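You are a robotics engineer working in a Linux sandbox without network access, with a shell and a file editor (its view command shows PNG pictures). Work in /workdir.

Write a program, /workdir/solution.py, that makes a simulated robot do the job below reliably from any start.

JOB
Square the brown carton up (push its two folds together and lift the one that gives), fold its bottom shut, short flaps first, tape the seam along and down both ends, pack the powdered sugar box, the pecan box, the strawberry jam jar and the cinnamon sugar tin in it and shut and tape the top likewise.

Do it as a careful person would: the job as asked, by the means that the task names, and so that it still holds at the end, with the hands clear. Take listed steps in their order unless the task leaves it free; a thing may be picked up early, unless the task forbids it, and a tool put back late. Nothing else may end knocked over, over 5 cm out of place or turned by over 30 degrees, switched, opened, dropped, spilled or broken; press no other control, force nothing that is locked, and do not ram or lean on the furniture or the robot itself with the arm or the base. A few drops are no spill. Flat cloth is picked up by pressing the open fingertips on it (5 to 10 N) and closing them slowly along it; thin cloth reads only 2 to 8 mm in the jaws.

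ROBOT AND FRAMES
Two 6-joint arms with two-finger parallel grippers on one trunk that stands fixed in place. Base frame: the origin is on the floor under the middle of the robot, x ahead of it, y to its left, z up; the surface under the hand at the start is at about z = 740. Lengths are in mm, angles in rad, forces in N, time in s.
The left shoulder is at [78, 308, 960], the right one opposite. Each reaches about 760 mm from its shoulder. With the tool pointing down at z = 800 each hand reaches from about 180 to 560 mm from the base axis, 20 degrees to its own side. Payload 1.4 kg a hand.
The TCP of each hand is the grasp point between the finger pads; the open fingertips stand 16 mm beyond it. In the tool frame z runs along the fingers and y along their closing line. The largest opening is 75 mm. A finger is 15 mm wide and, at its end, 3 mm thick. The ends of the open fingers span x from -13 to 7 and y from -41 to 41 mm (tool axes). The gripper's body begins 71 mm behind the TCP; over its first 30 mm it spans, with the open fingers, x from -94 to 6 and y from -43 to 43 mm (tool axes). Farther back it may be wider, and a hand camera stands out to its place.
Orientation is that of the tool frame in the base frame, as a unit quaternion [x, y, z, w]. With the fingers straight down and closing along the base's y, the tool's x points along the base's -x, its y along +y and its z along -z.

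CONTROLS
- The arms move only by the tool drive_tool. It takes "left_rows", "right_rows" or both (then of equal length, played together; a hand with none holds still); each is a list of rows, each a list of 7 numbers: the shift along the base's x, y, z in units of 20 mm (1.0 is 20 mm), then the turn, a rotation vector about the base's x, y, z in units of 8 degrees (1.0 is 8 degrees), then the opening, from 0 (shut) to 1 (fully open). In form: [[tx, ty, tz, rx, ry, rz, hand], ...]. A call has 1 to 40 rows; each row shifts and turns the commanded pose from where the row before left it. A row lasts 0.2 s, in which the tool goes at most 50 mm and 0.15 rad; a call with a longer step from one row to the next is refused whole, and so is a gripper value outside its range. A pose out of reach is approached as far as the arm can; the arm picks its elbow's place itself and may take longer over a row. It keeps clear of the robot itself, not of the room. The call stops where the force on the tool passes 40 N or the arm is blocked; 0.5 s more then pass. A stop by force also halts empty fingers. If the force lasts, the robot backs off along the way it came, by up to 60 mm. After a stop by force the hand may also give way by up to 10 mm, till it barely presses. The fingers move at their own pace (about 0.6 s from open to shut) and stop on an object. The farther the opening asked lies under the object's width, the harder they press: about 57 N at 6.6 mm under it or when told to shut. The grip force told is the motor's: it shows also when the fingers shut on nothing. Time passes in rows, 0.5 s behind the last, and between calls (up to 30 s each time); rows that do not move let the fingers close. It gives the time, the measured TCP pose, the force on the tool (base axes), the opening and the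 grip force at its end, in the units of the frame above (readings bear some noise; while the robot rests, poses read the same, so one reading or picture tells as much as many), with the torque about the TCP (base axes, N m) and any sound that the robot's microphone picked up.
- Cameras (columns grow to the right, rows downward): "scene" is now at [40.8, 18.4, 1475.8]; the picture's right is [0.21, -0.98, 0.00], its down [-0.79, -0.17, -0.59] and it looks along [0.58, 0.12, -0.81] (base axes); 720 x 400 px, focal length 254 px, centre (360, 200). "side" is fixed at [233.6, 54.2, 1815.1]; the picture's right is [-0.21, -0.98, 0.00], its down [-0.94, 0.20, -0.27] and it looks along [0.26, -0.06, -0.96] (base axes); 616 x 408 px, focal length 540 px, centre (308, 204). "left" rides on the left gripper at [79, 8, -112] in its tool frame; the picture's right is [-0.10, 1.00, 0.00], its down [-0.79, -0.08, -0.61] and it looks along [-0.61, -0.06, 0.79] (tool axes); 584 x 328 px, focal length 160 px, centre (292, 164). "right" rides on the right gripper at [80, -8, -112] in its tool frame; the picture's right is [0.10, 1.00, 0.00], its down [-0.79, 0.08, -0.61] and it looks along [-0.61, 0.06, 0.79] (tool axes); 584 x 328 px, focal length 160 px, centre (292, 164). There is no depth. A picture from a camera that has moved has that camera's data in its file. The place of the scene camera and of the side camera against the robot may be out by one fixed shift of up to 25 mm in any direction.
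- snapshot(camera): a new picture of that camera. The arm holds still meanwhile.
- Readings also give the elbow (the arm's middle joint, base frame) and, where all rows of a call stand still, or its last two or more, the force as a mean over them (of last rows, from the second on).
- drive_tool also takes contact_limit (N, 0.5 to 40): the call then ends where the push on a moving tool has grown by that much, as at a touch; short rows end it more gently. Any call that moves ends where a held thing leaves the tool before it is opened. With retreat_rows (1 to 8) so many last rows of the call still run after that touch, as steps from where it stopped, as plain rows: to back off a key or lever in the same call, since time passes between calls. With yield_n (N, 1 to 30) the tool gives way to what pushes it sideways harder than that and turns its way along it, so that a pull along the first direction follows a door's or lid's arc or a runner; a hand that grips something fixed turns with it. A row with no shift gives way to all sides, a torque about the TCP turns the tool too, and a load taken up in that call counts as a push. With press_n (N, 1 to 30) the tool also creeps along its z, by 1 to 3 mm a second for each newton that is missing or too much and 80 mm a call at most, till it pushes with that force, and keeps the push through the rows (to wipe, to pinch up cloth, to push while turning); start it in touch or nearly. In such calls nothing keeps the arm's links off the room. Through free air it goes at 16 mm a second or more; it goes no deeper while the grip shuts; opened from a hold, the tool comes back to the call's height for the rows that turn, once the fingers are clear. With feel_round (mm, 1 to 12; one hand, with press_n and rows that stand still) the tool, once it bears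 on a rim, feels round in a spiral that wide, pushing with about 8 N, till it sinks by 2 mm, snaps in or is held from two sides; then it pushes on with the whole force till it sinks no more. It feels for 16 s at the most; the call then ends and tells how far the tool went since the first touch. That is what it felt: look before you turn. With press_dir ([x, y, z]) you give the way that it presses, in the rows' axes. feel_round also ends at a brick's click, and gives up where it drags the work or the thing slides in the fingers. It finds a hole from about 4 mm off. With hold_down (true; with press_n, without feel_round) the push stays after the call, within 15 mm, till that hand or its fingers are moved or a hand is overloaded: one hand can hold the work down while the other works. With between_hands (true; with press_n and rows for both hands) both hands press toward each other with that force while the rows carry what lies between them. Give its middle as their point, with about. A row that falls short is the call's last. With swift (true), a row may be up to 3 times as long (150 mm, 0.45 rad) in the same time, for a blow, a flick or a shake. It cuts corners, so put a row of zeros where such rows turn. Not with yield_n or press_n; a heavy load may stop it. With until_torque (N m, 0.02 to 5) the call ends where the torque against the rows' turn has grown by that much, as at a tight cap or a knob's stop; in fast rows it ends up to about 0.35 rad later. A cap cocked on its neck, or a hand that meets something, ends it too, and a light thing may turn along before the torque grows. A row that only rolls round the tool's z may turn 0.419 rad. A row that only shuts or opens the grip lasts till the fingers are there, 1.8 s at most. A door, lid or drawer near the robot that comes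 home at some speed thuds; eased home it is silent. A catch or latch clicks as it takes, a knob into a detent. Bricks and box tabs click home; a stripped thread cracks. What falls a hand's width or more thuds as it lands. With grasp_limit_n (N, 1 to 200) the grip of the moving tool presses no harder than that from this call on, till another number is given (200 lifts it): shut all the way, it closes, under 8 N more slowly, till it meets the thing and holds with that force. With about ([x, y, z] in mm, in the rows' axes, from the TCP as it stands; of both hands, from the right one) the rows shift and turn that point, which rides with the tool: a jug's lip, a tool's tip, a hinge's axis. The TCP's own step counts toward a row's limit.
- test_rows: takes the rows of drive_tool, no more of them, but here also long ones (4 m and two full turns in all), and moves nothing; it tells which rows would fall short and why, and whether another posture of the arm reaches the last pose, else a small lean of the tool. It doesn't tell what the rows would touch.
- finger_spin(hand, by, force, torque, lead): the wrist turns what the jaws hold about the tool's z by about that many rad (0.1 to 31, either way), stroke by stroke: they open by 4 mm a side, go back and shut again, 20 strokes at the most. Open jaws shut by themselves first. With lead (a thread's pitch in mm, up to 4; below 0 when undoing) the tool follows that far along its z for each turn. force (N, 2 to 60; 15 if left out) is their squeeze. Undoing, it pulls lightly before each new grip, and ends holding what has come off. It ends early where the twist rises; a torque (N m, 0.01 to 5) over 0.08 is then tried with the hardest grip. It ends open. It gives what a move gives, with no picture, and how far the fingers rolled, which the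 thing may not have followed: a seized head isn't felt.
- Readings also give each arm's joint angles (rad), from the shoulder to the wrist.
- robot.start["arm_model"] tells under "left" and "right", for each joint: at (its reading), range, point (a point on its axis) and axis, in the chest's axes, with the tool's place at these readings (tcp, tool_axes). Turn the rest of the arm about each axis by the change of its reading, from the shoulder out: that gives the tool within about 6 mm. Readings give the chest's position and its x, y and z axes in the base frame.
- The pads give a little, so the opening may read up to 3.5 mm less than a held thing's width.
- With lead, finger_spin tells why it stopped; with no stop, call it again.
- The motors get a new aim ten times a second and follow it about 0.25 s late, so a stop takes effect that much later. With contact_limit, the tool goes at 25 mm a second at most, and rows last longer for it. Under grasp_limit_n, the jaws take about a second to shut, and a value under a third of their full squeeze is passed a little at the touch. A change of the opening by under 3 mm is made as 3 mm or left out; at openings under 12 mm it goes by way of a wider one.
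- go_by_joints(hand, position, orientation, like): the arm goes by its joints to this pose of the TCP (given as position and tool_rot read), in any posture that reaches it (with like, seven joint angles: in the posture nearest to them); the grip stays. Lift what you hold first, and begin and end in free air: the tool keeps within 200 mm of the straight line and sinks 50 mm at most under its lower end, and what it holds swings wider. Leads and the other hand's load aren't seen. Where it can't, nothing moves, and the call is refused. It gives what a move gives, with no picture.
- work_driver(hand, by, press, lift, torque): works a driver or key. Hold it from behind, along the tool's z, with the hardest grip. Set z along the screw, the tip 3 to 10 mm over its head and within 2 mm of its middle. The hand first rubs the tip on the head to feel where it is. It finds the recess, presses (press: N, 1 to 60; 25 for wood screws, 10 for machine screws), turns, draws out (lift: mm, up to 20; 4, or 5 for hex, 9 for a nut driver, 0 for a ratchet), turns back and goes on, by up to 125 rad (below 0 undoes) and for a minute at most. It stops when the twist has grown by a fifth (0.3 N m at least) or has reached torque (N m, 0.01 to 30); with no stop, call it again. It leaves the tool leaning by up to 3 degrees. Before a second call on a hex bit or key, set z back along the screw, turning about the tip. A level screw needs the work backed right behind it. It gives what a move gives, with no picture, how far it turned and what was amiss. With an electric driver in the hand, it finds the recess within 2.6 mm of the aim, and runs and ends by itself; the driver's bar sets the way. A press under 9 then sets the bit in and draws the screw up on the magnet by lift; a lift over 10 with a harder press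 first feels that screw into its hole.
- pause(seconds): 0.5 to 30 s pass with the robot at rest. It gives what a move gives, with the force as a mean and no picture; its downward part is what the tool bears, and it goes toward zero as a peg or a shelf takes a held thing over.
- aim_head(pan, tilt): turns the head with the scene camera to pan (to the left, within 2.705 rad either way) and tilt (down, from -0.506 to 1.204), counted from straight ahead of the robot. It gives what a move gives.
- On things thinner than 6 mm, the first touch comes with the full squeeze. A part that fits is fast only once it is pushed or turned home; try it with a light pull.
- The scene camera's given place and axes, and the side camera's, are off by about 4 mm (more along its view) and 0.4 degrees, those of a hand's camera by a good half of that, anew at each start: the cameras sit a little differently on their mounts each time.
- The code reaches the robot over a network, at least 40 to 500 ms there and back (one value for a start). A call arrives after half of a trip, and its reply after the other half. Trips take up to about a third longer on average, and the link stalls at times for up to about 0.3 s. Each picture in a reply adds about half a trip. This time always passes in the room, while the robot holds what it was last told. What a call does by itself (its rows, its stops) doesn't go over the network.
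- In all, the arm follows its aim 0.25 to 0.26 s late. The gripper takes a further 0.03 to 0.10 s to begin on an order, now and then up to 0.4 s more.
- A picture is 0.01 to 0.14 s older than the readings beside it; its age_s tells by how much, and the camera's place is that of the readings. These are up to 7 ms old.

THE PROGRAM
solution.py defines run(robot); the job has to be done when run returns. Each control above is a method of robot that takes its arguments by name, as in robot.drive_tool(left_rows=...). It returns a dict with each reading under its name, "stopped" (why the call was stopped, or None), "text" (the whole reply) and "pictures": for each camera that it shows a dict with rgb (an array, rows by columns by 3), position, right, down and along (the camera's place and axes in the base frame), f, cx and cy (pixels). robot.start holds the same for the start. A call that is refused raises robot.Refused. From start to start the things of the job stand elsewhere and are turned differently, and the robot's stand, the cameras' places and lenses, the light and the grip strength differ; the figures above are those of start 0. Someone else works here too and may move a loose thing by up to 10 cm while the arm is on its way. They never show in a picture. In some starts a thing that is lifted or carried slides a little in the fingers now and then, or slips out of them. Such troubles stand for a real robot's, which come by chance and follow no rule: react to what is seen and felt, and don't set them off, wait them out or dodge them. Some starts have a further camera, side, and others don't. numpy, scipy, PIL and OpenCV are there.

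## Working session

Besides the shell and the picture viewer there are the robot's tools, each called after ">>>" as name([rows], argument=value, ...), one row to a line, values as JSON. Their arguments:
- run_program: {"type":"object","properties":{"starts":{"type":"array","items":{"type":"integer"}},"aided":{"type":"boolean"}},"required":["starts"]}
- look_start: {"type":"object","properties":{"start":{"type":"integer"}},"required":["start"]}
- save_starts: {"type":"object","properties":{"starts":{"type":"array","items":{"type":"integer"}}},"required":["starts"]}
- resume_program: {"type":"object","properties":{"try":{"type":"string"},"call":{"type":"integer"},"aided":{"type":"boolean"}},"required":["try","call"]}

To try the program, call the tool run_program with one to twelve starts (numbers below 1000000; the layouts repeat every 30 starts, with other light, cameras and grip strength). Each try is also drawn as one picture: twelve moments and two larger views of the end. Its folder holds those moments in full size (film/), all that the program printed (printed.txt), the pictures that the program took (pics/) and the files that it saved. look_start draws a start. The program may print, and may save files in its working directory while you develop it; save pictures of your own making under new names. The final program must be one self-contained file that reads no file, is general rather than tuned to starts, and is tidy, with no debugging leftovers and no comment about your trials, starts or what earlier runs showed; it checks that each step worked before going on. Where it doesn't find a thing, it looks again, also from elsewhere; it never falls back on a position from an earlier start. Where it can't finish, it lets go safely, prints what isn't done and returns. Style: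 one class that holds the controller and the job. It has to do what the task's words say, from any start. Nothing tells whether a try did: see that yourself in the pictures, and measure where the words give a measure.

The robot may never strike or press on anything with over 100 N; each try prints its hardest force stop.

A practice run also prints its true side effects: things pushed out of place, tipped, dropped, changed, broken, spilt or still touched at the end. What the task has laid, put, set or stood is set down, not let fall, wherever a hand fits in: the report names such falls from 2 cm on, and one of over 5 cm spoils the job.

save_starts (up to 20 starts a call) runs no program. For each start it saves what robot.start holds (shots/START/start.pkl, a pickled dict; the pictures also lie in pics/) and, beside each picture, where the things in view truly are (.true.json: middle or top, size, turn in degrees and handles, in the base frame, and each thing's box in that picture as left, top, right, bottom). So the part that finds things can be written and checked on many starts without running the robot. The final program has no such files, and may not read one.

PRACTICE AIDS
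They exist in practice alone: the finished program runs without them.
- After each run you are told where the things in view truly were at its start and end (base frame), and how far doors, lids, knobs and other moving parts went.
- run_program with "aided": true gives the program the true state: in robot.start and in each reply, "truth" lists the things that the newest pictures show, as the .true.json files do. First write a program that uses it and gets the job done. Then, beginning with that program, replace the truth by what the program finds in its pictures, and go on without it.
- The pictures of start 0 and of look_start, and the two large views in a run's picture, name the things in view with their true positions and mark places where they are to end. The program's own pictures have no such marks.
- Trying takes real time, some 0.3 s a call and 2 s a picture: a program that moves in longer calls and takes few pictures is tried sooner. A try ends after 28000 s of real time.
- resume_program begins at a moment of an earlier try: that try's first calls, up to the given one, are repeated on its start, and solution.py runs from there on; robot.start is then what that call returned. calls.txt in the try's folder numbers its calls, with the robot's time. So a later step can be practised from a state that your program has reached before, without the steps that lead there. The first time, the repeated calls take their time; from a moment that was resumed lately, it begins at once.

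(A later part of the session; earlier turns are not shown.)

```bash
cd /workdir; cp -r src src_096; tools/mk2.sh "bad=4"; cat src/z_main.py; cat dev/aid.py
```

```text
    # ------------------------------------------------------------------ the job

    def choose_spot(self):
        """The work spot: in reach of both hands, with room for the carton to turn beside the tray."""
        for y in range(-225, -266, -10):
            foot = vec(435 + (y + 225) / 4, y, TABLE)
            if self.gaps(foot[None], [self.thing_block(self.tray)])[0] > 145:
                break
        self.spot = Record(foot=foot, yaw=atan2(y - 300, foot[0] - 60) - 6.5)

    def withdraw(self, hand):
        """Draws a hand back out of the work; it keeps what it carries, but lets go of anything else."""
        arm, rot = self.arm[hand], self.pose(hand)[1]
        if arm.cargo and self.width(hand) < 12:
            self.load(hand)
            for thing in (*self.things, self.gun):
                if thing.held == hand:
                    thing.held, thing.foot = None, vec(*self.pose(hand)[0][:2], TABLE)
        if np.linalg.norm(self.aim(hand).point - self.aside(hand).point) > 30:
            if not arm.cargo and self.width(hand) > arm.grip + .8:
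                self.go(rows=4, **{hand: way(self.where(hand), rot, arm.at, min(OPEN, self.width(hand) + 20), ZERO)})
            self.let_go(**{hand: UP * 70 if arm.cargo else UP * 10 - rot[:, 2] * 100})

    def back_off(self):
        """Takes both hands aside after trouble; what lies where is then in doubt."""
        self.lost += 1
        for move, *hand in ((self.withdraw, 'right'), (self.withdraw, 'left'), (self.park, 'left'),
                            (self.return_gun,), (self.park, 'right'), (self.park, *HANDS)):
            try:
                move(*hand)
            except Trouble as trouble:
                print('While backing off:', trouble)

    def goals(self):
        """The job in its order: what is to be done, whether it is, the step toward it, and how often to take it."""
        def closing(end, name):
            return [(f'fold the short {name} flaps', lambda: self.sealed > end or not self.open_shorts(),
                     self.fold_next_short, 8),
                    (f'fold the long {name} flaps', lambda: self.sealed > end or self.carton.taped, self.shut_flaps, 5),
                    (f'tape the {name}', lambda: self.sealed > end, self.tape_further, 10)]

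        return [('find the things', lambda: self.spot, self.survey, 1),
                ('find the carton again', lambda: not self.lost, self.find_again, 40),
                ('measure the hands', lambda: self.calibrated, self.calibrate, 4),
                ('find the tape gun', lambda: self.gun.held or self.gun.seen, self.seek_gun, 12),
                ('lay the tape gun ready', self.gun_ready, self.ready_gun, 8),
                ('square the carton up', lambda: self.carton.hinge or self.carton.shear > 76, self.square_up, 8),
                ('stand the carton up', lambda: self.sealed or self.carton.hinge, self.stand_up, 4),
                *closing(0, 'bottom'),
                ('turn the carton over', lambda: self.carton.hinge == HINGE_UPRIGHT, self.turn_over, 5),
                ('pack the things', lambda: all(thing.done for thing in self.things), self.pack, 24),
                *closing(1, 'top'),
                ('put the tape gun back', lambda: self.gun.done, self.put_gun_back, 4)]

    def take_step(self, name, step):
        try:
            step()
        except (Trouble, self.robot.Refused) as trouble:
            print(f'Trouble with "{name}": {trouble}')
            if self.spot:
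                self.back_off()

    def give_up(self, undone):
        """Sets down what the hands hold, and tells what is left to do."""
        for thing in self.things:
            if thing.held:
                self.take_step(f'set the {thing.name} down', lambda: self.relay(thing))
        if self.gun.home and (self.gun.held or self.gun.seen):
            self.take_step('put the tape gun back', lambda: (self.return_gun(), self.put_gun_back()))
        print('Not done:', '; '.join(undone))

    def work(self):
        """Takes the step toward the first goal that is not met, again and again."""
        goals = self.goals()
        attempts = [0] * len(goals)
        while (k := next((k for k, goal in enumerate(goals) if not goal[1]()), None)) is not None:
            name, _, step, most = goals[k]
            if attempts[k] == most:
                return self.give_up([name] + [goal[0] for goal in goals[k + 1:] if not self.calibrated or not goal[1]()])
            self.attempt = attempts[k]
            attempts[k] += 1
            self.take_step(name, step)
        print('The carton is packed, and taped at both ends.')


def run(robot):
    Packer(robot).work()


# ======================= practice harness (never part of the final program)
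import pickle, glob, sys, time, os, json
np.set_printoptions(precision=0, suppress=True, linewidth=200)
CFG = dict(stop=None, pics=True, vision=False)
NAMES = {'powdered sugar box': 'sugar', 'pecan box': 'pecan', 'strawberry jam jar': 'jar', 'cinnamon sugar tin': 'tin'}
def true_carton(T, th0=2.):
    """R, O (front wall centre), theta, flap angles by true name"""
    th = th0
    for k, f in (('left wall', lambda v: v), ('right wall', lambda v: v), ('back wall', lambda v: 180 - v)):
        if k in T: th = f(T[k]['now']); break
    u = vec(cos(th), 0, sin(th)); n = vec(-sin(th), 0, cos(th))
    W = {'front': vec(0, 0, 0), 'left': vec(-100, 0, 1.9) + 70 * u + 1.9 * n, 'right': vec(100, 0, 1.9) + 70 * u - 1.9 * n, 'back': vec(0, 0, 3.8) + 140 * u}
    M = []; Q = []
    if 'carton' in T and T['carton']['size'][2] < 10: M.append(vec(0, 0, 0)); Q.append(T['carton']['centre'])
    for w, c in W.items():
        if w + ' wall' in T: M.append(c); Q.append(T[w + ' wall']['centre'])
        for e, s in (('bottom', -1), ('top', 1)):
            t = T.get(f'{w} {e} flap')
            if t: M.append(c + vec(0, s * (55.6 if w in ('front', 'back') else 51.8), 0)); Q.append(t['pivot'])
    if len(M) < 3: return None
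    M = np.array(M); Q = np.array(Q, float)
    if np.linalg.svd(M - M.mean(0))[1][1] < 20: return None
    R = Rotation.align_vectors(Q - Q.mean(0), M - M.mean(0))[0].as_matrix(); O = Q.mean(0) - R @ M.mean(0)
    return dict(R=R, O=O, th=th, c=O + R @ (vec(0, 0, 1.9) + 70 * u), W={w: O + R @ c for w, c in W.items()}, fl={k[:-5]: t['now'] for k, t in T.items() if 'flap' in k})
def as_record(t, old=None):
    R, th = t['R'], t['th']
    if abs(R[2, 1]) > .7:
        X = R[:, 0] * np.sign(R[:, 0] @ rot_z(old.yaw if old is not None else -80)[:, 0]); yaw = atan2(X[1], X[0]); C = rot_z(yaw); end = 'top' if R[2, 1] > 0 else 'bottom'
        loc = {w: C.T @ (p - t['c']) for w, p in t['W'].items()}
        who = dict(left=min(loc, key=lambda w: loc[w][0]), right=max(loc, key=lambda w: loc[w][0]), near=min(loc, key=lambda w: loc[w][1]), far=max(loc, key=lambda w: loc[w][1]))
        d = loc[who['far']] - loc[who['near']]
        fl = {k: t['fl'].get(f'{w} {end}', old.flaps[k] if old is not None and old.hinge else 0) for k, w in who.items()}
        return Record(foot=vec(*t['c'][:2], TABLE), yaw=yaw, shear=atan2(d[1], d[0]), hinge=HINGE_INVERTED if t['c'][2] > 835 else HINGE_UPRIGHT, flaps=fl)
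    X = R[:, 0] * np.sign(-R[1, 0]); low = min(('front', 'back'), key=lambda w: t['W'][w][2])
    return Record(foot=vec(*t['W'][low][:2], TABLE), yaw=atan2(X[1], X[0]), shear=th, hinge=0, flaps={})
class Dev(Packer):
    def __init__(s, robot):
        super().__init__(robot); s.n = 0; s.th = 2.; s.t0 = time.time(); s.current = ''; s.tried = {}; s.c0 = time.process_time()
        if robot.start['t'] > 0:
            for f in sorted(glob.glob('/workdir/runs/*/marks.json'), reverse=True):
                hit = [m for m in json.load(open(f)) if -.01 < robot.start['t'] - m[0] < 31 and np.abs(vec(*m[1], *m[2]) - vec(*robot.start['left_position'], *robot.start['right_position'])).max() < 3]
                if hit: s.__dict__.update(pickle.load(open(f[:-10] + f'state{hit[-1][3]}.pkl', 'rb'))); break
            else: raise SystemExit(f'no state {robot.start["t"]} {robot.start["left_position"]} {robot.start["right_position"]}')
        s.logf = open('log.txt', 'w'); s.marks = []; s.shots = []; s.truths = robot.start.get('truth') or []; s.out = []
        if CFG.get('fresh', True): s.tried = {}
    def log(s, *a): print(*a, file=s.logf, flush=True)
    def truth(s): return {t['name'].replace('brown carton ', '').replace('brown ', ''): t for t in s.truths}
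    def state(s):
        t = true_carton(s.truth(), s.th)
        if not t: return ''
        s.th = t['th']; r = as_record(t); R = t['R']; tilt = max(min(abs(R[2, i]), np.sqrt(max(0, 1 - R[2, i] ** 2))) for i in range(3))
        fl = ' '.join(f"{k[0]}{k.split()[1][0].upper()}={v:.0f}" for k, v in sorted(t['fl'].items(), key=lambda x: x[0].split()[::-1]) if abs(v) > 2.5 and not (abs(v - 90) < 1.5 and (s.sealed and 'bottom' in k or s.carton and s.carton.taped)))
        return f"| c {t['c'][0]:.0f},{t['c'][1]:.0f},{t['c'][2] - 740:.0f} yaw {r.yaw:.0f} th {r.shear:.0f} " + (f"up {np.round(R[2] * 100).astype(int).tolist()} ".replace(' ', '') + ' ' if tilt > .03 else '') + fl
    def felt(s, h):
        a = s.arm[h]; q = s.joints(h); qc = s.solve(h, *a.command)[0] + a.offset; f, sag = s.lag(h, q, np.radians(a.push) * STIFFNESS)
        tau = STIFFNESS * np.radians(qc - q - a.trim - a.slack * f - sag)
        if a.weight: tau = tau - s.torques(h, q, UP * a.weight[0], a.weight[1])
        J = np.array([s.torques(h, q, e, a.at) for e in LEVEL]); W = 1 / (STIFFNESS * np.radians(f))
        return np.linalg.lstsq((J * W).T, tau * W, rcond=None)[0]
    def true_roller(s):
        g = s.truth().get('red tape gun'); t = true_carton(s.truth(), s.th)
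        if not (g and s.gun.held and t): return ''
        G = s.gun_in_hand(s.gun.hold)[1]; u = unit(vec(*g['handles'][0]) - g['centre']); u0 = unit(vec(-94, -17, 0))
        G = Rotation.align_vectors([u, G[:, 2]], [u0, UP], [10, 1])[0].as_matrix(); c = as_record(t, s.carton)
        return 'R' + I(rot_z(c.yaw).T @ (g['centre'] + G @ (ROLLER - vec(0, 0, 29)) - c.foot) - UP * (c.hinge + 6)) + ' '
    def rel(s, h): return I(rot_z(s.carton.yaw).T @ (s.where(h) - s.carton.foot) - UP * (s.carton.hinge + 6) * (s.gun.held == h)) if s.carton else I(s.where(h))
    def call(s, control, **kw):
        r = super().call(control, **kw); s.n += 1
        if r.get('truth') is not None: s.truths = r['truth']
        f = sys._getframe(1)
        while f.f_code.co_name in ('play', 'go', 'step', 'call', 'picture', 'between', 'roll', 'look', '<listcomp>'): f = f.f_back
        who = f.f_code.co_name + (':' + f.f_back.f_code.co_name if f.f_code.co_name in ('travel', 'settle', 'park', 'line_up', 'let_go') else f':{f.f_lineno - f.f_code.co_firstlineno}')
        if control == 'snapshot':
            s.shots.append(dict(n=s.n, cam=kw['camera'], who=who, step=s.current, truth=s.truth(), pic={k: v for k, v in r['pictures'][kw['camera']].items() if k != 'rgb'}, head=s.reply.get('head pan, tilt'),
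                                state=pickle.dumps({k: getattr(s, k) for k in ('arm', 'carton', 'gun', 'things', 'tray', 'scene_error', 'doubt', 'sealed', 'edge', 'spot')}), reply={k: v for k, v in s.reply.items() if k not in ('pictures', 'truth', 'text', 'arm_model')}))
        if control == 'drive_tool':
            C = rot_z(s.carton.yaw) if s.carton else LEVEL; o = ''
            for h in HANDS:
                if h + '_rows' in kw and not who.startswith('travel') or r['stopped']: o += f"{h[0]}{s.rel(h)} e{I(C.T @ (s.where(h) - s.aim(h).point))} F{I(C.T @ s.felt(h))} w{s.width(h):.0f} "
            if o: o += s.true_roller()
            for k, v in NAMES.items():
                t = s.truth().get(k)
                if t and k == getattr(s, 'packing', '') and 'pack' in s.current: o += f"{v}{I(C.T @ (vec(*t['centre']) - s.carton.foot))} h{t['foot_top_z'][0] - 740:.0f},{t['foot_top_z'][1] - t['foot_top_z'][0]:.0f} "
            extra = [l[:170] for l in r['text'].split('\n') if not l.startswith(('t:', 'left_', 'right_', 'chest', 'head', 'left joints', 'right joints', 'stop'))] + ([r['stopped'][:110]] if r['stopped'] else [])
            if not who.startswith(('settle', 'line_up', 'travel')) or extra or who.startswith('travel') and CFG.get('travels'): s.log(f"#{s.n} {who} {o}{s.state()}", *[' >>' + e for e in extra if e])
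        return r
    def measure(s, *a, **k):
        v, s.fits = super().measure(*a, **k); return v, s.fits
    def look(s, *hands, **k):
        before = {h: s.where(h) for h in hands}; out = super().look(*hands, **k); s.nl = 0; c = s.carton; t = true_carton(s.truth(), s.th); C = rot_z(c.yaw)
        o = f'  #{s.n} look ' + ' '.join(f'{n[0]}{100 * f.share:.0f}' for n, f in s.fits.items()) + ' ' + ''.join(f'{h[0]}{s.rel(h)}d{I(C.T @ (s.where(h) - before[h]))} ' for h in hands) + s.true_roller()
        if t:
            r = as_record(t, c); o += f'err{I([*(C.T @ (c.foot - r.foot))[:2], wrap(c.yaw - r.yaw, 180), c.shear - r.shear])} ' + ('WRONG SHAPE ' if r.hinge != c.hinge else '')
            if c.hinge and r.hinge: o += ' '.join(f'{n[0]}={c.flaps[n]:.0f}/{r.flaps[n]:.0f}' for n in SIDES if abs(c.flaps[n] - r.flaps[n]) > 7 or n in k.get('flaps', ()))
        else: o += f'c{I([*c.foot[:2], c.yaw, c.shear, c.hinge])} {I(c.flaps.values())}'
        s.log(o); return out
    def thing_err(s, thing):
        t = s.truth().get(thing.name.replace('tape', 'red tape'))
        return t and thing.foot is not None and [*(thing.foot[:2] - t['centre'][:2]), wrap(thing.yaw - t['yaw'], thing.period or .01)]
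    def find(s, view, thing, *a):
        ok = super().find(view, thing, *a); e = s.thing_err(thing)
        if view.name != 'scene' or not ok or e and np.linalg.norm(e[:2]) > 18: s.log(f'  #{s.n} find {view.name[0]} {thing.name[:5]} {ok}', I(e) if e else '')
        return ok
    def look_at(s, thing, hand):
        b = s.where(hand)
        s.fits = {hand: Record(share=0, points=0)}
        try: d = super().look_at(thing, hand)
        finally: e = s.thing_err(thing); s.log(f'  #{s.n} look_at {thing.name[:5]} {hand[0]}{100 * s.fits[hand].share:.0f}/{s.fits[hand].points} d{I(s.where(hand) - b)}', I(e) if e else '')
        return d
    def calibrate(s):
        super().calibrate(); s.log('   scene', I(s.scene_error[:3]), 'offsets', *[s.arm[h].offset.round(1).tolist() for h in HANDS])
    def check_hold(s):
        a = super().check_hold(); s.log(f'  #{s.n} hold', I(s.gun.hold.point - TAPING_HOLD.point), I(turn_of(s.gun.hold.rot @ TAPING_HOLD.rot.T))); return a
    def tape_shows(s, *a, **k):
        t = super().tape_shows(*a, **k); s.log('   tape', a[0], k, ''.join('.#'[int(x)] for x in t)); return t
    def mark(s):
        st = {k: v for k, v in s.__dict__.items() if k not in ('robot', 'reply', 'logf', 'marks', 'shots', 'truths', 'shapes', 't0', 'c0', 'out', 'views', 'fits')}
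        pickle.dump(st, open(f'state{s.n}.pkl', 'wb')); r = s.reply
        s.marks.append([r['t'], list(r['left_position']), list(r['right_position']), s.n]); json.dump(s.marks, open('marks.json', 'w'))
    def choose(s, hand, options, *a, **k):
        b = super().choose(hand, options, *a, **k); f = sys._getframe(1)
        import traceback
        if b[0] < 9 and not any(k in g.f_code.co_name for g, _ in traceback.walk_stack(f) for k in ('rate_', 'better_', 'relay_', 'choose_thing', 'best_push')): s.log(f'   {f.f_code.co_name} {b[0]:.0f} {str(b[1])[:20]}')
        return b
    def choose_thing(s, things):
        b = super().choose_thing(things); s.packing = b[0].name; s.log('   chosen', b[0].name, I(b[0].foot), b[1], b[3] and I(b[3].foot), 'of', len(things)); return b
    def slide_flat(s, path):
        s.log('   slide', I([*s.carton.foot[:2], s.carton.yaw]), [I([*a[:2], b]) for a, b in path]); super().slide_flat(path)
    def back_off(s):
        s.log('!! TROUBLE', sys.exc_info()[1]); s.troubles = getattr(s, 'troubles', 0) + 1; s.out[-1] += '!'; super().back_off()
    def take_step(s, name, step):
        if CFG['stop'] and CFG['stop'] in name or getattr(s, 'troubles', 0) > CFG.get('bad', 7): raise StopIteration
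        s.current = name; s.log(f'== {name} {s.attempt} (call {s.n})'); w = name.split(); s.out.append(f"{w[0][:2]}{w[2][:2] if len(w) > 2 else ''}@{s.n}")
        super().take_step(name, step); s.mark()
    def work(s):
        s.troubles = 0
        try: super().work()
        except StopIteration: pass
        finally: pickle.dump(s.shots, open('shots.pkl', 'wb')); print(*s.out, f'end@{s.n} real {time.time() - s.t0:.0f}s cpu {time.process_time() - s.c0:.0f}', s.state())
def I(v): return '(' + ','.join(str(int(round(x))) for x in v) + ')'
def run(robot): Dev(robot).work()
```

>>> run_program(starts=[84,39,64,40,42,48], aided=true)

```text
start 84: the program ran to its end; ended at 1904 s after 905 calls; force stops 0; side effects: none; picture: runs/096_start84/film.png
truly, at the start (base frame, mm): brown carton middle [451.0, -249.0, 742.0], turned -92.0 degrees; powdered sugar box middle [354.0, -7.0, 762.0], turned -30.0 degrees; brown carton inside top [401.0, -247.0, 813.0], turned -92.0 degrees; pecan box middle [437.0, -56.0, 760.0], turned -30.0 degrees; strawberry jam jar middle [404.0, 77.0, 766.0], turned -30.0 degrees; cinnamon sugar tin middle [487.0, 29.0, 764.0], turned -30.0 degrees; brown carton front bottom flap middle [359.0, -246.0, 742.0], turned to 0.0 degrees (shut 90.0, open 0.0); brown carton left bottom flap middle [364.0, -216.0, 748.0], turned to 0.0 degrees (shut 90.0, open 0.0); brown carton back bottom flap middle [355.0, -386.0, 751.0], turned to 0.0 degrees (shut 90.0, open 0.0); brown carton left wall middle [452.0, -219.0, 748.0], turned to 2.0 degrees (shut 90.0, open 0.0); yellow napkin middle [486.0, 499.0, 764.0], its own corners [[453.0, 529.0, 741.0], [474.0, 381.0, 745.0], [515.0, 525.0, 799.0], [494.0, 623.0,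 729.0]], 22% lying open; brown carton back wall middle [447.0, -389.0, 751.0], turned to 178.0 degrees (shut 90.0, open 0.0); brown carton left top flap middle [539.0, -221.0, 748.0], turned to 0.0 degrees (shut 90.0, open 0.0); brown carton front top flap middle [542.0, -251.0, 742.0], turned to 0.0 degrees (shut 90.0, open 0.0); brown carton back top flap middle [538.0, -391.0, 751.0], turned to 0.0 degrees (shut 90.0, open 0.0); toppings tray middle [420.0, 10.0, 746.0], turned -30.0 degrees
truly, at the end (base frame, mm): brown carton middle [486.0, -233.0, 797.0], turned -62.0 degrees; powdered sugar box middle [407.0, -324.0, 765.0], turned -153.0 degrees; brown carton inside top [423.0, -267.0, 748.0], turned -62.0 degrees; pecan box middle [371.0, -246.0, 763.0], turned 29.0 degrees; strawberry jam jar middle [451.0, -292.0, 769.0], turned -58.0 degrees; cinnamon sugar tin middle [417.0, -213.0, 767.0], turned 145.0 degrees; brown carton back top flap middle [388.0, -280.0, 853.0], turned to 89.8 degrees (shut 90.0, open 0.0); brown carton right top flap middle [454.0, -323.0, 849.0], turned to 89.7 degrees (shut 90.0, open 0.0); brown carton back wall middle [357.0, -297.0, 797.0], turned to 87.9 degrees (shut 90.0, open 0.0); brown carton right wall middle [470.0, -355.0, 797.0], turned to 92.1 degrees (shut 90.0, open 0.0); brown carton front top flap middle [454.0, -250.0, 853.0], turned to 89.9 degrees (shut 90.0, open 0.0); brown carton left top flap middle [389.0, -208.0, 849.0], turned to 89.7 degrees (shut 90.0, open 0.0); yellow napkin middle [486.0, 499.0, 764.0], its own corners [[453.0, 529.0, 741.0], [474.0, 381.0, 745.0], [515.0, 525.0, 799.0], [494.0, 623.0, 729.0]], 22% lying open; brown carton back bottom flap middle [388.0, -280.0, 742.0],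 turned to 90.0 degrees (shut 90.0, open 0.0); brown carton left wall middle [373.0, -176.0, 797.0], turned to 92.1 degrees (shut 90.0, open 0.0); red tape gun middle [510.0, -563.0, 769.0], turned 7.0 degrees
truly, parts that move: brown carton front bottom flap turns from 90 (shut) to 0 (open) degrees: 0 at the start, -1.4 to 90.4 on the way, 90 at the end; brown carton left bottom flap turns from 90 (shut) to 0 (open) degrees: 0 at the start, -0.1 to 155.9 on the way, 89.7 at the end; brown carton back bottom flap turns from 90 (shut) to 0 (open) degrees: 0 at the start, -3 to 90.4 on the way, 90 at the end; brown carton left wall turns from 90 (shut) to 0 (open) degrees: 2 at the start, 2 to 135 on the way, 92.1 at the end; brown carton back wall turns from 90 (shut) to 0 (open) degrees: 178 at the start, 45 to 178 on the way, 87.9 at the end; brown carton left top flap turns from 90 (shut) to 0 (open) degrees: 0 at the start, 0 to 145.3 on the way, 89.7 at the end; brown carton front top flap turns from 90 (shut) to 0 (open) degrees: 0 at the start, -0.5 to 90.4 on the way, 89.9 at the end; brown carton back top flap turns from 90 (shut) to 0 (open) degrees: 0 at the start, -3.2 to 90.3 on the way, 89.8 at the end
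Trouble with "fold the long top flaps": the long flaps have sprung open
The carton is packed, and taped at both ends.
fith@0 meha@6 lata@19 sqca@36 stca@92 fosh@123 fosh@138 folo@153 tabo@225 tabo@267 tabo@363 tuca@367 path@389 path@411 path@439 path@466 path@498 path@530 path@552 fosh@580 fosh@597 folo@612! fica@694 tato@695 tato@737 tato@834 tato@880 puta@883 end@905 real 1106s cpu 100 | c 421,-265,57 yaw -62 th 88

start 39: the program ran to its end; ended at 2015 s after 1081 calls; force stops 0; side effects: none; picture: runs/096_start39/film.png
truly, at the start (base frame, mm): brown carton middle [487.0, -318.0, 742.0], turned -119.0 degrees; powdered sugar box middle [396.0, 40.0, 762.0], turned -67.0 degrees; brown carton inside top [444.0, -294.0, 813.0], turned -119.0 degrees; pecan box middle [434.0, -48.0, 760.0], turned -67.0 degrees; strawberry jam jar middle [486.0, 78.0, 766.0], turned -67.0 degrees; cinnamon sugar tin middle [524.0, -10.0, 764.0], turned -67.0 degrees; brown carton back bottom flap middle [340.0, -397.0, 751.0], turned to 0.0 degrees (shut 90.0, open 0.0); yellow napkin middle [486.0, 449.0, 764.0], its own corners [[453.0, 479.0, 741.0], [474.0, 331.0, 745.0], [515.0, 475.0, 799.0], [494.0, 573.0, 729.0]], 22% lying open; brown carton front bottom flap middle [407.0, -274.0, 742.0], turned to 0.0 degrees (shut 90.0, open 0.0); brown carton left bottom flap middle [425.0, -249.0, 748.0], turned to 0.0 degrees (shut 90.0, open 0.0); brown carton back wall middle [420.0, -441.0, 751.0], turned to 178.0 degrees (shut 90.0, open 0.0); brown carton left wall middle [502.0, -291.0, 748.0], turned to 2.0 degrees (shut 90.0, open 0.0); brown carton back top flap middle [500.0, -484.0, 751.0], turned to 0.0 degrees (shut 90.0, open 0.0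); brown carton front top flap middle [567.0, -362.0, 742.0], turned to 0.0 degrees (shut 90.0, open 0.0); brown carton left top flap middle [578.0, -334.0, 748.0], turned to 0.0 degrees (shut 90.0, open 0.0)
truly, at the end (base frame, mm): brown carton middle [486.0, -230.0, 797.0], turned -65.0 degrees; powdered sugar box middle [408.0, -318.0, 765.0], turned 24.0 degrees; brown carton inside top [421.0, -260.0, 748.0], turned -65.0 degrees; pecan box middle [372.0, -236.0, 763.0], turned 25.0 degrees; strawberry jam jar middle [452.0, -291.0, 769.0], turned -64.0 degrees; cinnamon sugar tin middle [421.0, -217.0, 767.0], turned 104.0 degrees; brown carton back top flap middle [390.0, -281.0, 853.0], turned to 89.8 degrees (shut 90.0, open 0.0); brown carton right top flap middle [448.0, -324.0, 849.0], turned to 89.7 degrees (shut 90.0, open 0.0); brown carton back wall middle [358.0, -296.0, 797.0], turned to 92.5 degrees (shut 90.0, open 0.0); brown carton right wall middle [464.0, -355.0, 797.0], turned to 87.5 degrees (shut 90.0, open 0.0); brown carton front top flap middle [453.0, -245.0, 853.0], turned to 90.0 degrees (shut 90.0, open 0.0); brown carton left top flap middle [395.0, -202.0, 849.0], turned to 89.7 degrees (shut 90.0, open 0.0); yellow napkin middle [486.0, 449.0, 764.0], its own corners [[453.0, 479.0, 741.0], [474.0, 331.0, 745.0], [515.0, 475.0, 799.0], [494.0, 573.0, 729.0]], 22% lying open; brown carton back bottom flap middle [390.0, -281.0, 742.0], turned to 90.0 degrees (shut 90.0, open 0.0); brown carton left wall middle [379.0, -170.0, 797.0], turned to 87.5 degrees (shut 90.0, open 0.0); brown carton front bottom flap middle [453.0, -245.0, 742.0], turned to 90.0 degrees (shut 90.0, open 0.0)
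truly, parts that move: brown carton back bottom flap turns from 90 (shut) to 0 (open) degrees: 0 at the start, -4.2 to 90.4 on the way, 90 at the end; brown carton front bottom flap turns from 90 (shut) to 0 (open) degrees: 0 at the start, -1.5 to 90 on the way, 90 at the end; brown carton left bottom flap turns from 90 (shut) to 0 (open) degrees: 0 at the start, 0 to 156.1 on the way, 89.7 at the end; brown carton back wall turns from 90 (shut) to 0 (open) degrees: 178 at the start, 45 to 178 on the way, 92.5 at the end; brown carton left wall turns from 90 (shut) to 0 (open) degrees: 2 at the start, 2 to 135 on the way, 87.5 at the end; brown carton back top flap turns from 90 (shut) to 0 (open) degrees: 0 at the start, -3 to 90.4 on the way, 89.8 at the end; brown carton front top flap turns from 90 (shut) to 0 (open) degrees: 0 at the start, -1.2 to 90.3 on the way, 90 at the end; brown carton left top flap turns from 90 (shut) to 0 (open) degrees: 0 at the start, -2.5 to 149.9 on the way, 89.7 at the end
Trouble with "pack the things": stopped in row 10 (left hand): the arm was blocked (hand on something outside); the commanded pose is now the measured one
The carton is packed, and taped at both ends.
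fith@0 meha@6 lata@19 sqca@41 stca@158 fosh@197 fosh@216 folo@232 tabo@307 tabo@349 tabo@474 tuca@500 path@523 path@543 path@569 path@595 path@631! fica@649 path@650 path@675 path@703 path@727 fosh@757 fosh@796 folo@812 tato@889 tato@932 tato@1052 puta@1056 end@1081 real 1157s cpu 95 | c 422,-263,57 yaw -65 th 92

start 64: the program ran to its end; ended at 1738 s after 958 calls; force stops 0; side effects: none; picture: runs/096_start64/film.png
truly, at the start (base frame, mm): brown carton middle [471.0, -225.0, 742.0], turned -74.0 degrees; powdered sugar box middle [432.0, 3.0, 762.0], turned -3.0 degrees; brown carton inside top [423.0, -239.0, 813.0], turned -74.0 degrees; pecan box middle [528.0, -2.0, 760.0], turned -3.0 degrees; strawberry jam jar middle [437.0, 101.0, 766.0], turned -3.0 degrees; cinnamon sugar tin middle [533.0, 96.0, 764.0], turned -3.0 degrees; brown carton left bottom flap middle [379.0, -220.0, 748.0], turned to 0.0 degrees (shut 90.0, open 0.0); brown carton front bottom flap middle [383.0, -250.0, 742.0], turned to 0.0 degrees (shut 90.0, open 0.0); brown carton left wall middle [463.0, -196.0, 748.0], turned to 2.0 degrees (shut 90.0, open 0.0); yellow napkin middle [486.0, 449.0, 764.0], its own corners [[453.0, 479.0, 741.0], [474.0, 331.0, 745.0], [515.0, 475.0, 799.0], [494.0, 573.0, 729.0]], 22% lying open; brown carton back bottom flap middle [421.0, -385.0, 751.0], turned to 0.0 degrees (shut 90.0, open 0.0); brown carton left top flap middle [547.0, -172.0, 748.0], turned to 0.0 degrees (shut 90.0, open 0.0); brown carton back wall middle [509.0, -360.0, 751.0], turned to 178.0 degrees (shut 90.0, open 0.0); brown carton front top flap middle [559.0, -200.0, 742.0], turned to 0.0 degrees (shut 90.0, open 0.0); brown carton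 back top flap middle [597.0, -335.0, 751.0], turned to 0.0 degrees (shut 90.0, open 0.0); toppings tray middle [483.0, 49.0, 746.0], turned -3.0 degrees
truly, at the end (base frame, mm): brown carton middle [500.0, -181.0, 797.0], turned -60.0 degrees; powdered sugar box middle [427.0, -271.0, 765.0], turned 27.0 degrees; brown carton inside top [438.0, -216.0, 748.0], turned -60.0 degrees; pecan box middle [390.0, -196.0, 763.0], turned -149.0 degrees; strawberry jam jar middle [474.0, -241.0, 769.0], turned 72.0 degrees; cinnamon sugar tin middle [437.0, -169.0, 767.0], turned 167.0 degrees; brown carton back top flap middle [408.0, -238.0, 853.0], turned to 89.8 degrees (shut 90.0, open 0.0); brown carton right top flap middle [471.0, -276.0, 849.0], turned to 89.7 degrees (shut 90.0, open 0.0); brown carton back wall middle [377.0, -255.0, 797.0], turned to 91.7 degrees (shut 90.0, open 0.0); brown carton right wall middle [489.0, -306.0, 797.0], turned to 88.3 degrees (shut 90.0, open 0.0); yellow napkin middle [486.0, 449.0, 764.0], its own corners [[453.0, 479.0, 741.0], [474.0, 331.0, 745.0], [515.0, 475.0, 799.0], [494.0, 573.0, 729.0]], 22% lying open; brown carton front top flap middle [469.0, -198.0, 853.0], turned to 89.8 degrees (shut 90.0, open 0.0); brown carton left top flap middle [407.0, -160.0, 849.0], turned to 89.7 degrees (shut 90.0, open 0.0); brown carton back bottom flap middle [408.0, -238.0, 742.0], turned to 90.0 degrees (shut 90.0, open 0.0); red tape gun middle [513.0, -616.0, 769.0], turned 8.0 degrees; brown carton left wall middle [388.0, -130.0, 797.0], turned to 88.3 degrees (shut 90.0, open 0.0)
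truly, parts that move: brown carton left bottom flap turns from 90 (shut) to 0 (open) degrees: 0 at the start, 0 to 154.1 on the way, 89.7 at the end; brown carton front bottom flap turns from 90 (shut) to 0 (open) degrees: 0 at the start, 0 to 90.3 on the way, 89.9 at the end; brown carton left wall turns from 90 (shut) to 0 (open) degrees: 2 at the start, 2 to 135 on the way, 88.3 at the end; brown carton back bottom flap turns from 90 (shut) to 0 (open) degrees: 0 at the start, -4.3 to 90.4 on the way, 90 at the end; brown carton left top flap turns from 90 (shut) to 0 (open) degrees: 0 at the start, 0 to 148.6 on the way, 89.7 at the end; brown carton back wall turns from 90 (shut) to 0 (open) degrees: 178 at the start, 45 to 178 on the way, 91.7 at the end; brown carton front top flap turns from 90 (shut) to 0 (open) degrees: 0 at the start, -1.3 to 90.1 on the way, 89.8 at the end; brown carton back top flap turns from 90 (shut) to 0 (open) degrees: 0 at the start, -2.8 to 90.4 on the way, 89.8 at the end
Trouble with "lay the tape gun ready": stopped in row 5 (right hand): the held thing left the tool; the commanded pose is now the measured one
Trouble with "pack the things": the pecan box is not where it was
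Trouble with "put the tape gun back": stopped in row 4 (right hand): the held thing left the tool; the commanded pose is now the measured one
The carton is packed, and taped at both ends.
fith@0 meha@6 lata@19! fica@30 fita@31 sqca@33 stca@126 fosh@157 fosh@173 folo@187 tabo@281 tabo@322 tabo@415 tuca@419 path@442 path@462 path@493! fica@503 path@504 path@526 path@557 path@580 path@611 path@638 fosh@669 fosh@685 folo@702 tato@773 tato@815 tato@911 puta@915! fica@930 fita@931 puta@933 end@958 real 1033s cpu 107 | c 438,-218,57 yaw -60 th 92

start 40: the program ran to its end; ended at 633 s after 303 calls; force stops 0; side effects: none; picture: runs/096_start40/film.png
truly, at the start (base frame, mm): powdered sugar box middle [366.0, 246.0, 762.0], turned -118.0 degrees; brown carton inside top [404.0, -132.0, 813.0], turned -108.0 degrees; pecan box middle [321.0, 162.0, 760.0], turned -118.0 degrees; strawberry jam jar middle [453.0, 200.0, 766.0], turned -118.0 degrees; cinnamon sugar tin middle [407.0, 115.0, 764.0], turned -118.0 degrees; brown carton front bottom flap middle [364.0, -119.0, 742.0], turned to 0.0 degrees (shut 90.0, open 0.0); brown carton left bottom flap middle [377.0, -91.0, 748.0], turned to 0.0 degrees (shut 90.0, open 0.0); brown carton back bottom flap middle [321.0, -252.0, 751.0], turned to 0.0 degrees (shut 90.0, open 0.0); toppings tray middle [386.0, 181.0, 746.0], turned -118.0 degrees; brown carton left wall middle [460.0, -119.0, 748.0], turned to 2.0 degrees (shut 90.0, open 0.0); brown carton back wall middle [408.0, -280.0, 751.0], turned to 178.0 degrees (shut 90.0, open 0.0); brown carton left top flap middle [544.0, -146.0, 748.0], turned to 0.0 degrees (shut 90.0, open 0.0); brown carton front top flap middle [538.0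, -176.0, 742.0], turned to 0.0 degrees (shut 90.0, open 0.0); brown carton back top flap middle [494.0, -309.0, 751.0], turned to 0.0 degrees (shut 90.0, open 0.0); carton leaflet middle [708.0, -105.0, 873.0], turned -98.0 degrees
truly, at the end (base frame, mm): brown carton middle [382.0, -273.0, 866.0], turned -54.0 degrees; powdered sugar box middle [366.0, 246.0, 762.0], turned -118.0 degrees; brown carton inside top [440.0, -230.0, 916.0], turned -54.0 degrees; pecan box middle [321.0, 162.0, 760.0], turned -118.0 degrees; strawberry jam jar middle [453.0, 200.0, 766.0], turned -118.0 degrees; cinnamon sugar tin middle [407.0, 115.0, 764.0], turned -118.0 degrees; brown carton front bottom flap middle [405.0, -256.0, 944.0], turned to 52.4 degrees (shut 90.0, open 0.0); brown carton right bottom flap middle [482.0, -285.0, 919.0], turned to 88.7 degrees (shut 90.0, open 0.0); brown carton right wall middle [502.0, -315.0, 866.0], turned to 87.2 degrees (shut 90.0, open 0.0); yellow napkin middle [436.0, 549.0, 764.0], its own corners [[403.0, 579.0, 741.0], [424.0, 431.0, 745.0], [465.0, 575.0, 799.0], [444.0, 673.0, 729.0]], 22% lying open; brown carton front top flap middle [383.0, -272.0, 775.0], turned to 1.2 degrees (shut 90.0, open 0.0); brown carton left bottom flap middle [401.0, -181.0, 919.0], turned to 88.7 degrees (shut 90.0, open 0.0); brown carton back bottom flap middle [479.0, -210.0, 944.0], turned to 51.9 degrees (shut 90.0, open 0.0); red tape gun middle [441.0, -598.0, 769.0], turned 24.0 degrees; brown carton right top flap middle [502.0, -315.0, 779.0], turned to -0.0 degrees (shut 90.0, open 0.0); brown carton left wall middle [382.0, -151.0, 866.0], turned to 87.2 degrees (shut 90.0, open 0.0)
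truly, parts that move: brown carton front bottom flap turns from 90 (shut) to 0 (open) degrees: 0 at the start, -1.5 to 90.2 on the way, 52.4 at the end; brown carton left bottom flap turns from 90 (shut) to 0 (open) degrees: 0 at the start, 0 to 157.8 on the way, 88.7 at the end; brown carton back bottom flap turns from 90 (shut) to 0 (open) degrees: 0 at the start, -2.1 to 90.4 on the way, 51.9 at the end; brown carton left wall turns from 90 (shut) to 0 (open) degrees: 2 at the start, 2 to 135 on the way, 87.2 at the end; brown carton back wall turns from 90 (shut) to 0 (open) degrees: 178 at the start, 45 to 178 on the way, 92.8 at the end; brown carton left top flap turns from 90 (shut) to 0 (open) degrees: 0 at the start, 0 to 0 on the way, 0 at the end; brown carton front top flap turns from 90 (shut) to 0 (open) degrees: 0 at the start, -1.5 to 7.3 on the way, 1.2 at the end; brown carton back top flap turns from 90 (shut) to 0 (open) degrees: 0 at the start, -1.6 to 6.1 on the way, 1.3 at the end
Trouble with "tape the bottom": the roller has slipped off the carton
Trouble with "fold the long bottom flaps": the right hand cannot reach where it has to go
Trouble with "fold the long bottom flaps": the right hand cannot reach where it has to go
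Trouble with "fold the long bottom flaps": the right hand cannot reach where it has to go
Trouble with "fold the long bottom flaps": the right hand cannot reach where it has to go
fith@0 meha@6 lata@19 sqca@37 stca@66 fosh@92 fosh@108 folo@124 tabo@237! fica@287 folo@288! fica@291 folo@292! fica@295 folo@296! fica@299 folo@300! end@303 real 367s cpu 49 | c 442,-233,126 yaw -54 th 87 bB=52 fB=52 lB=89 rB=89

start 42: the program ran to its end; ended at 480 s after 183 calls; force stops 0; side effects: none; picture: runs/096_start42/film.png
truly, at the start (base frame, mm): brown carton middle [496.0, -242.0, 742.0], turned -88.0 degrees; powdered sugar box middle [555.0, -36.0, 762.0], turned 90.0 degrees; brown carton inside top [447.0, -243.0, 813.0], turned -88.0 degrees; pecan box middle [555.0, 60.0, 760.0], turned 90.0 degrees; strawberry jam jar middle [457.0, -36.0, 766.0], turned 90.0 degrees; cinnamon sugar tin middle [457.0, 60.0, 764.0], turned 90.0 degrees; brown carton left bottom flap middle [408.0, -214.0, 748.0], turned to 0.0 degrees (shut 90.0, open 0.0); brown carton front bottom flap middle [405.0, -244.0, 742.0], turned to 0.0 degrees (shut 90.0, open 0.0); yellow napkin middle [486.0, 549.0, 764.0], its own corners [[453.0, 579.0, 741.0], [474.0, 431.0, 745.0], [515.0, 575.0, 799.0], [494.0, 673.0, 729.0]], 22% lying open; brown carton left wall middle [495.0, -212.0, 748.0], turned to 2.0 degrees (shut 90.0, open 0.0); brown carton back bottom flap middle [409.0, -384.0, 751.0], turned to 0.0 degrees (shut 90.0, open 0.0); brown carton back wall middle [500.0, -382.0, 751.0], turned to 178.0 degrees (shut 90.0, open 0.0); brown carton left top flap middle [583.0, -209.0, 748.0], turned to 0.0 degrees (shut 90.0, open 0.0); brown carton front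 top flap middle [587.0, -239.0, 742.0], turned to 0.0 degrees (shut 90.0, open 0.0); brown carton back top flap middle [592.0, -379.0, 751.0], turned to 0.0 degrees (shut 90.0, open 0.0); toppings tray middle [507.0, 12.0, 746.0], turned 90.0 degrees
truly, at the end (base frame, mm): brown carton middle [360.0, -285.0, 866.0], turned -55.0 degrees; powdered sugar box middle [555.0, -36.0, 762.0], turned 90.0 degrees; brown carton inside top [418.0, -243.0, 916.0], turned -55.0 degrees; pecan box middle [555.0, 60.0, 760.0], turned 90.0 degrees; strawberry jam jar middle [457.0, -36.0, 766.0], turned 90.0 degrees; cinnamon sugar tin middle [457.0, 60.0, 764.0], turned 90.0 degrees; brown carton front bottom flap middle [360.0, -285.0, 958.0], turned to 0.1 degrees (shut 90.0, open 0.0); brown carton right bottom flap middle [460.0, -300.0, 922.0], turned to 83.6 degrees (shut 90.0, open 0.0); brown carton right wall middle [479.0, -329.0, 866.0], turned to 87.2 degrees (shut 90.0, open 0.0); brown carton left bottom flap middle [381.0, -193.0, 922.0], turned to 83.9 degrees (shut 90.0, open 0.0); brown carton front top flap middle [360.0, -284.0, 775.0], turned to 1.2 degrees (shut 90.0, open 0.0); brown carton back bottom flap middle [481.0, -207.0, 958.0], turned to -0.6 degrees (shut 90.0, open 0.0); brown carton right top flap middle [479.0, -330.0, 779.0], turned to -0.0 degrees (shut 90.0, open 0.0); yellow napkin middle [486.0, 549.0, 764.0], its own corners [[453.0, 579.0, 741.0], [474.0, 431.0, 745.0], [515.0, 575.0, 799.0], [494.0, 673.0, 729.0]], 22% lying open; brown carton left wall middle [362.0, -163.0, 866.0], turned to 87.2 degrees (shut 90.0, open 0.0); brown carton back wall middle [481.0, -208.0, 866.0], turned to 92.8 degrees (shut 90.0, open 0.0)
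truly, parts that move: brown carton left bottom flap turns from 90 (shut) to 0 (open) degrees: 0 at the start, 0 to 157.3 on the way, 83.9 at the end; brown carton front bottom flap turns from 90 (shut) to 0 (open) degrees: 0 at the start, 0 to 0.1 on the way, 0.1 at the end; brown carton left wall turns from 90 (shut) to 0 (open) degrees: 2 at the start, 2 to 135 on the way, 87.2 at the end; brown carton back bottom flap turns from 90 (shut) to 0 (open) degrees: 0 at the start, -3 to 0.2 on the way, -0.6 at the end; brown carton back wall turns from 90 (shut) to 0 (open) degrees: 178 at the start, 45 to 178 on the way, 92.8 at the end; brown carton left top flap turns from 90 (shut) to 0 (open) degrees: 0 at the start, 0 to 0 on the way, 0 at the end; brown carton front top flap turns from 90 (shut) to 0 (open) degrees: 0 at the start, 0 to 1.7 on the way, 1.2 at the end; brown carton back top flap turns from 90 (shut) to 0 (open) degrees: 0 at the start, 0 to 1 on the way, 1 at the end
Trouble with "fold the long bottom flaps": the right hand cannot reach where it has to go
Trouble with "fold the long bottom flaps": the right hand cannot reach where it has to go
Trouble with "fold the long bottom flaps": the right hand cannot reach where it has to go
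Trouble with "fold the long bottom flaps": the right hand cannot reach where it has to go
Trouble with "fold the long bottom flaps": the right hand cannot reach where it has to go
fith@0 meha@6 lata@19 sqca@39 stca@95 fosh@115 fosh@147 folo@162! fica@167 folo@168! fica@171 folo@172! fica@175 folo@176! fica@179 folo@180! end@183 real 216s cpu 22 | c 421,-246,126 yaw -55 th 87 lB=84 rB=84

start 48: the program ran to its end; ended at 1860 s after 912 calls; force stops 0; side effects: none; picture: runs/096_start48/film.png
truly, at the start (base frame, mm): brown carton middle [442.0, -270.0, 742.0], turned -98.0 degrees; powdered sugar box middle [501.0, 81.0, 762.0], turned 169.0 degrees; brown carton inside top [393.0, -264.0, 813.0], turned -98.0 degrees; pecan box middle [406.0, 99.0, 760.0], turned 169.0 degrees; strawberry jam jar middle [482.0, -15.0, 766.0], turned 169.0 degrees; cinnamon sugar tin middle [388.0, 2.0, 764.0], turned 169.0 degrees; brown carton front bottom flap middle [352.0, -258.0, 742.0], turned to 0.0 degrees (shut 90.0, open 0.0); brown carton left bottom flap middle [359.0, -229.0, 748.0], turned to 0.0 degrees (shut 90.0, open 0.0); yellow napkin middle [486.0, 499.0, 764.0], its own corners [[453.0, 529.0, 741.0], [474.0, 381.0, 745.0], [515.0, 525.0, 799.0], [494.0, 623.0, 729.0]], 22% lying open; brown carton back bottom flap middle [333.0, -397.0, 751.0], turned to 0.0 degrees (shut 90.0, open 0.0); brown carton left wall middle [446.0, -240.0, 748.0], turned to 2.0 degrees (shut 90.0, open 0.0); brown carton back wall middle [423.0, -409.0, 751.0], turned to 178.0 degrees (shut 90.0, open 0.0); brown carton left top flap middle [533.0, -252.0, 748.0], turned to 0.0 degrees (shut 90.0, open 0.0); brown carton front top flap middle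 [533.0, -283.0, 742.0], turned to 0.0 degrees (shut 90.0, open 0.0); brown carton back top flap middle [514.0, -421.0, 751.0], turned to 0.0 degrees (shut 90.0, open 0.0); toppings tray middle [445.0, 43.0, 746.0], turned 169.0 degrees
truly, at the end (base frame, mm): brown carton middle [495.0, -192.0, 797.0], turned -62.0 degrees; powdered sugar box middle [421.0, -290.0, 765.0], turned -156.0 degrees; brown carton inside top [431.0, -225.0, 748.0], turned -62.0 degrees; pecan box middle [383.0, -201.0, 763.0], turned -153.0 degrees; strawberry jam jar middle [481.0, -252.0, 769.0], turned 151.0 degrees; cinnamon sugar tin middle [467.0, -199.0, 771.0], turned 108.0 degrees; brown carton back top flap middle [401.0, -245.0, 853.0], turned to 89.6 degrees (shut 90.0, open 0.0); brown carton right top flap middle [462.0, -286.0, 849.0], turned to 89.7 degrees (shut 90.0, open 0.0); brown carton back wall middle [369.0, -262.0, 797.0], turned to 91.7 degrees (shut 90.0, open 0.0); brown carton right wall middle [479.0, -317.0, 797.0], turned to 88.3 degrees (shut 90.0, open 0.0); yellow napkin middle [486.0, 499.0, 764.0], its own corners [[453.0, 529.0, 741.0], [474.0, 381.0, 745.0], [515.0, 525.0, 799.0], [494.0, 623.0, 729.0]], 22% lying open; brown carton front top flap middle [463.0, -208.0, 853.0], turned to 90.0 degrees (shut 90.0, open 0.0); brown carton left top flap middle [402.0, -168.0, 849.0], turned to 89.7 degrees (shut 90.0, open 0.0); brown carton back bottom flap middle [401.0, -245.0, 742.0], turned to 90.0 degrees (shut 90.0, open 0.0); red tape gun middle [482.0, -601.0, 769.0], turned -2.0 degrees; brown carton left wall middle [385.0, -137.0, 797.0], turned to 88.3 degrees (shut 90.0, open 0.0)
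truly, parts that move: brown carton front bottom flap turns from 90 (shut) to 0 (open) degrees: 0 at the start, 0 to 90.3 on the way, 89.9 at the end; brown carton left bottom flap turns from 90 (shut) to 0 (open) degrees: 0 at the start, -0.1 to 156 on the way, 89.7 at the end; brown carton back bottom flap turns from 90 (shut) to 0 (open) degrees: 0 at the start, -3.2 to 90.4 on the way, 90 at the end; brown carton left wall turns from 90 (shut) to 0 (open) degrees: 2 at the start, 2 to 135 on the way, 88.3 at the end; brown carton back wall turns from 90 (shut) to 0 (open) degrees: 178 at the start, 45 to 178 on the way, 91.7 at the end; brown carton left top flap turns from 90 (shut) to 0 (open) degrees: 0 at the start, -0.2 to 147.7 on the way, 89.7 at the end; brown carton front top flap turns from 90 (shut) to 0 (open) degrees: 0 at the start, -1.3 to 90.3 on the way, 90 at the end; brown carton back top flap turns from 90 (shut) to 0 (open) degrees: 0 at the start, -7.1 to 90.4 on the way, 89.6 at the end
The carton is packed, and taped at both ends.
fith@0 meha@6 lata@19 sqca@38 stca@91 fosh@121 fosh@138 folo@155 tabo@247 tabo@291 tabo@385 tuca@389 path@411 path@436 path@465 path@494 path@542 path@574 fosh@606 fosh@623 folo@640 tato@713 tato@757 tato@884 puta@888 end@912 real 1087s cpu 83 | c 432,-227,57 yaw -63 th 92
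```

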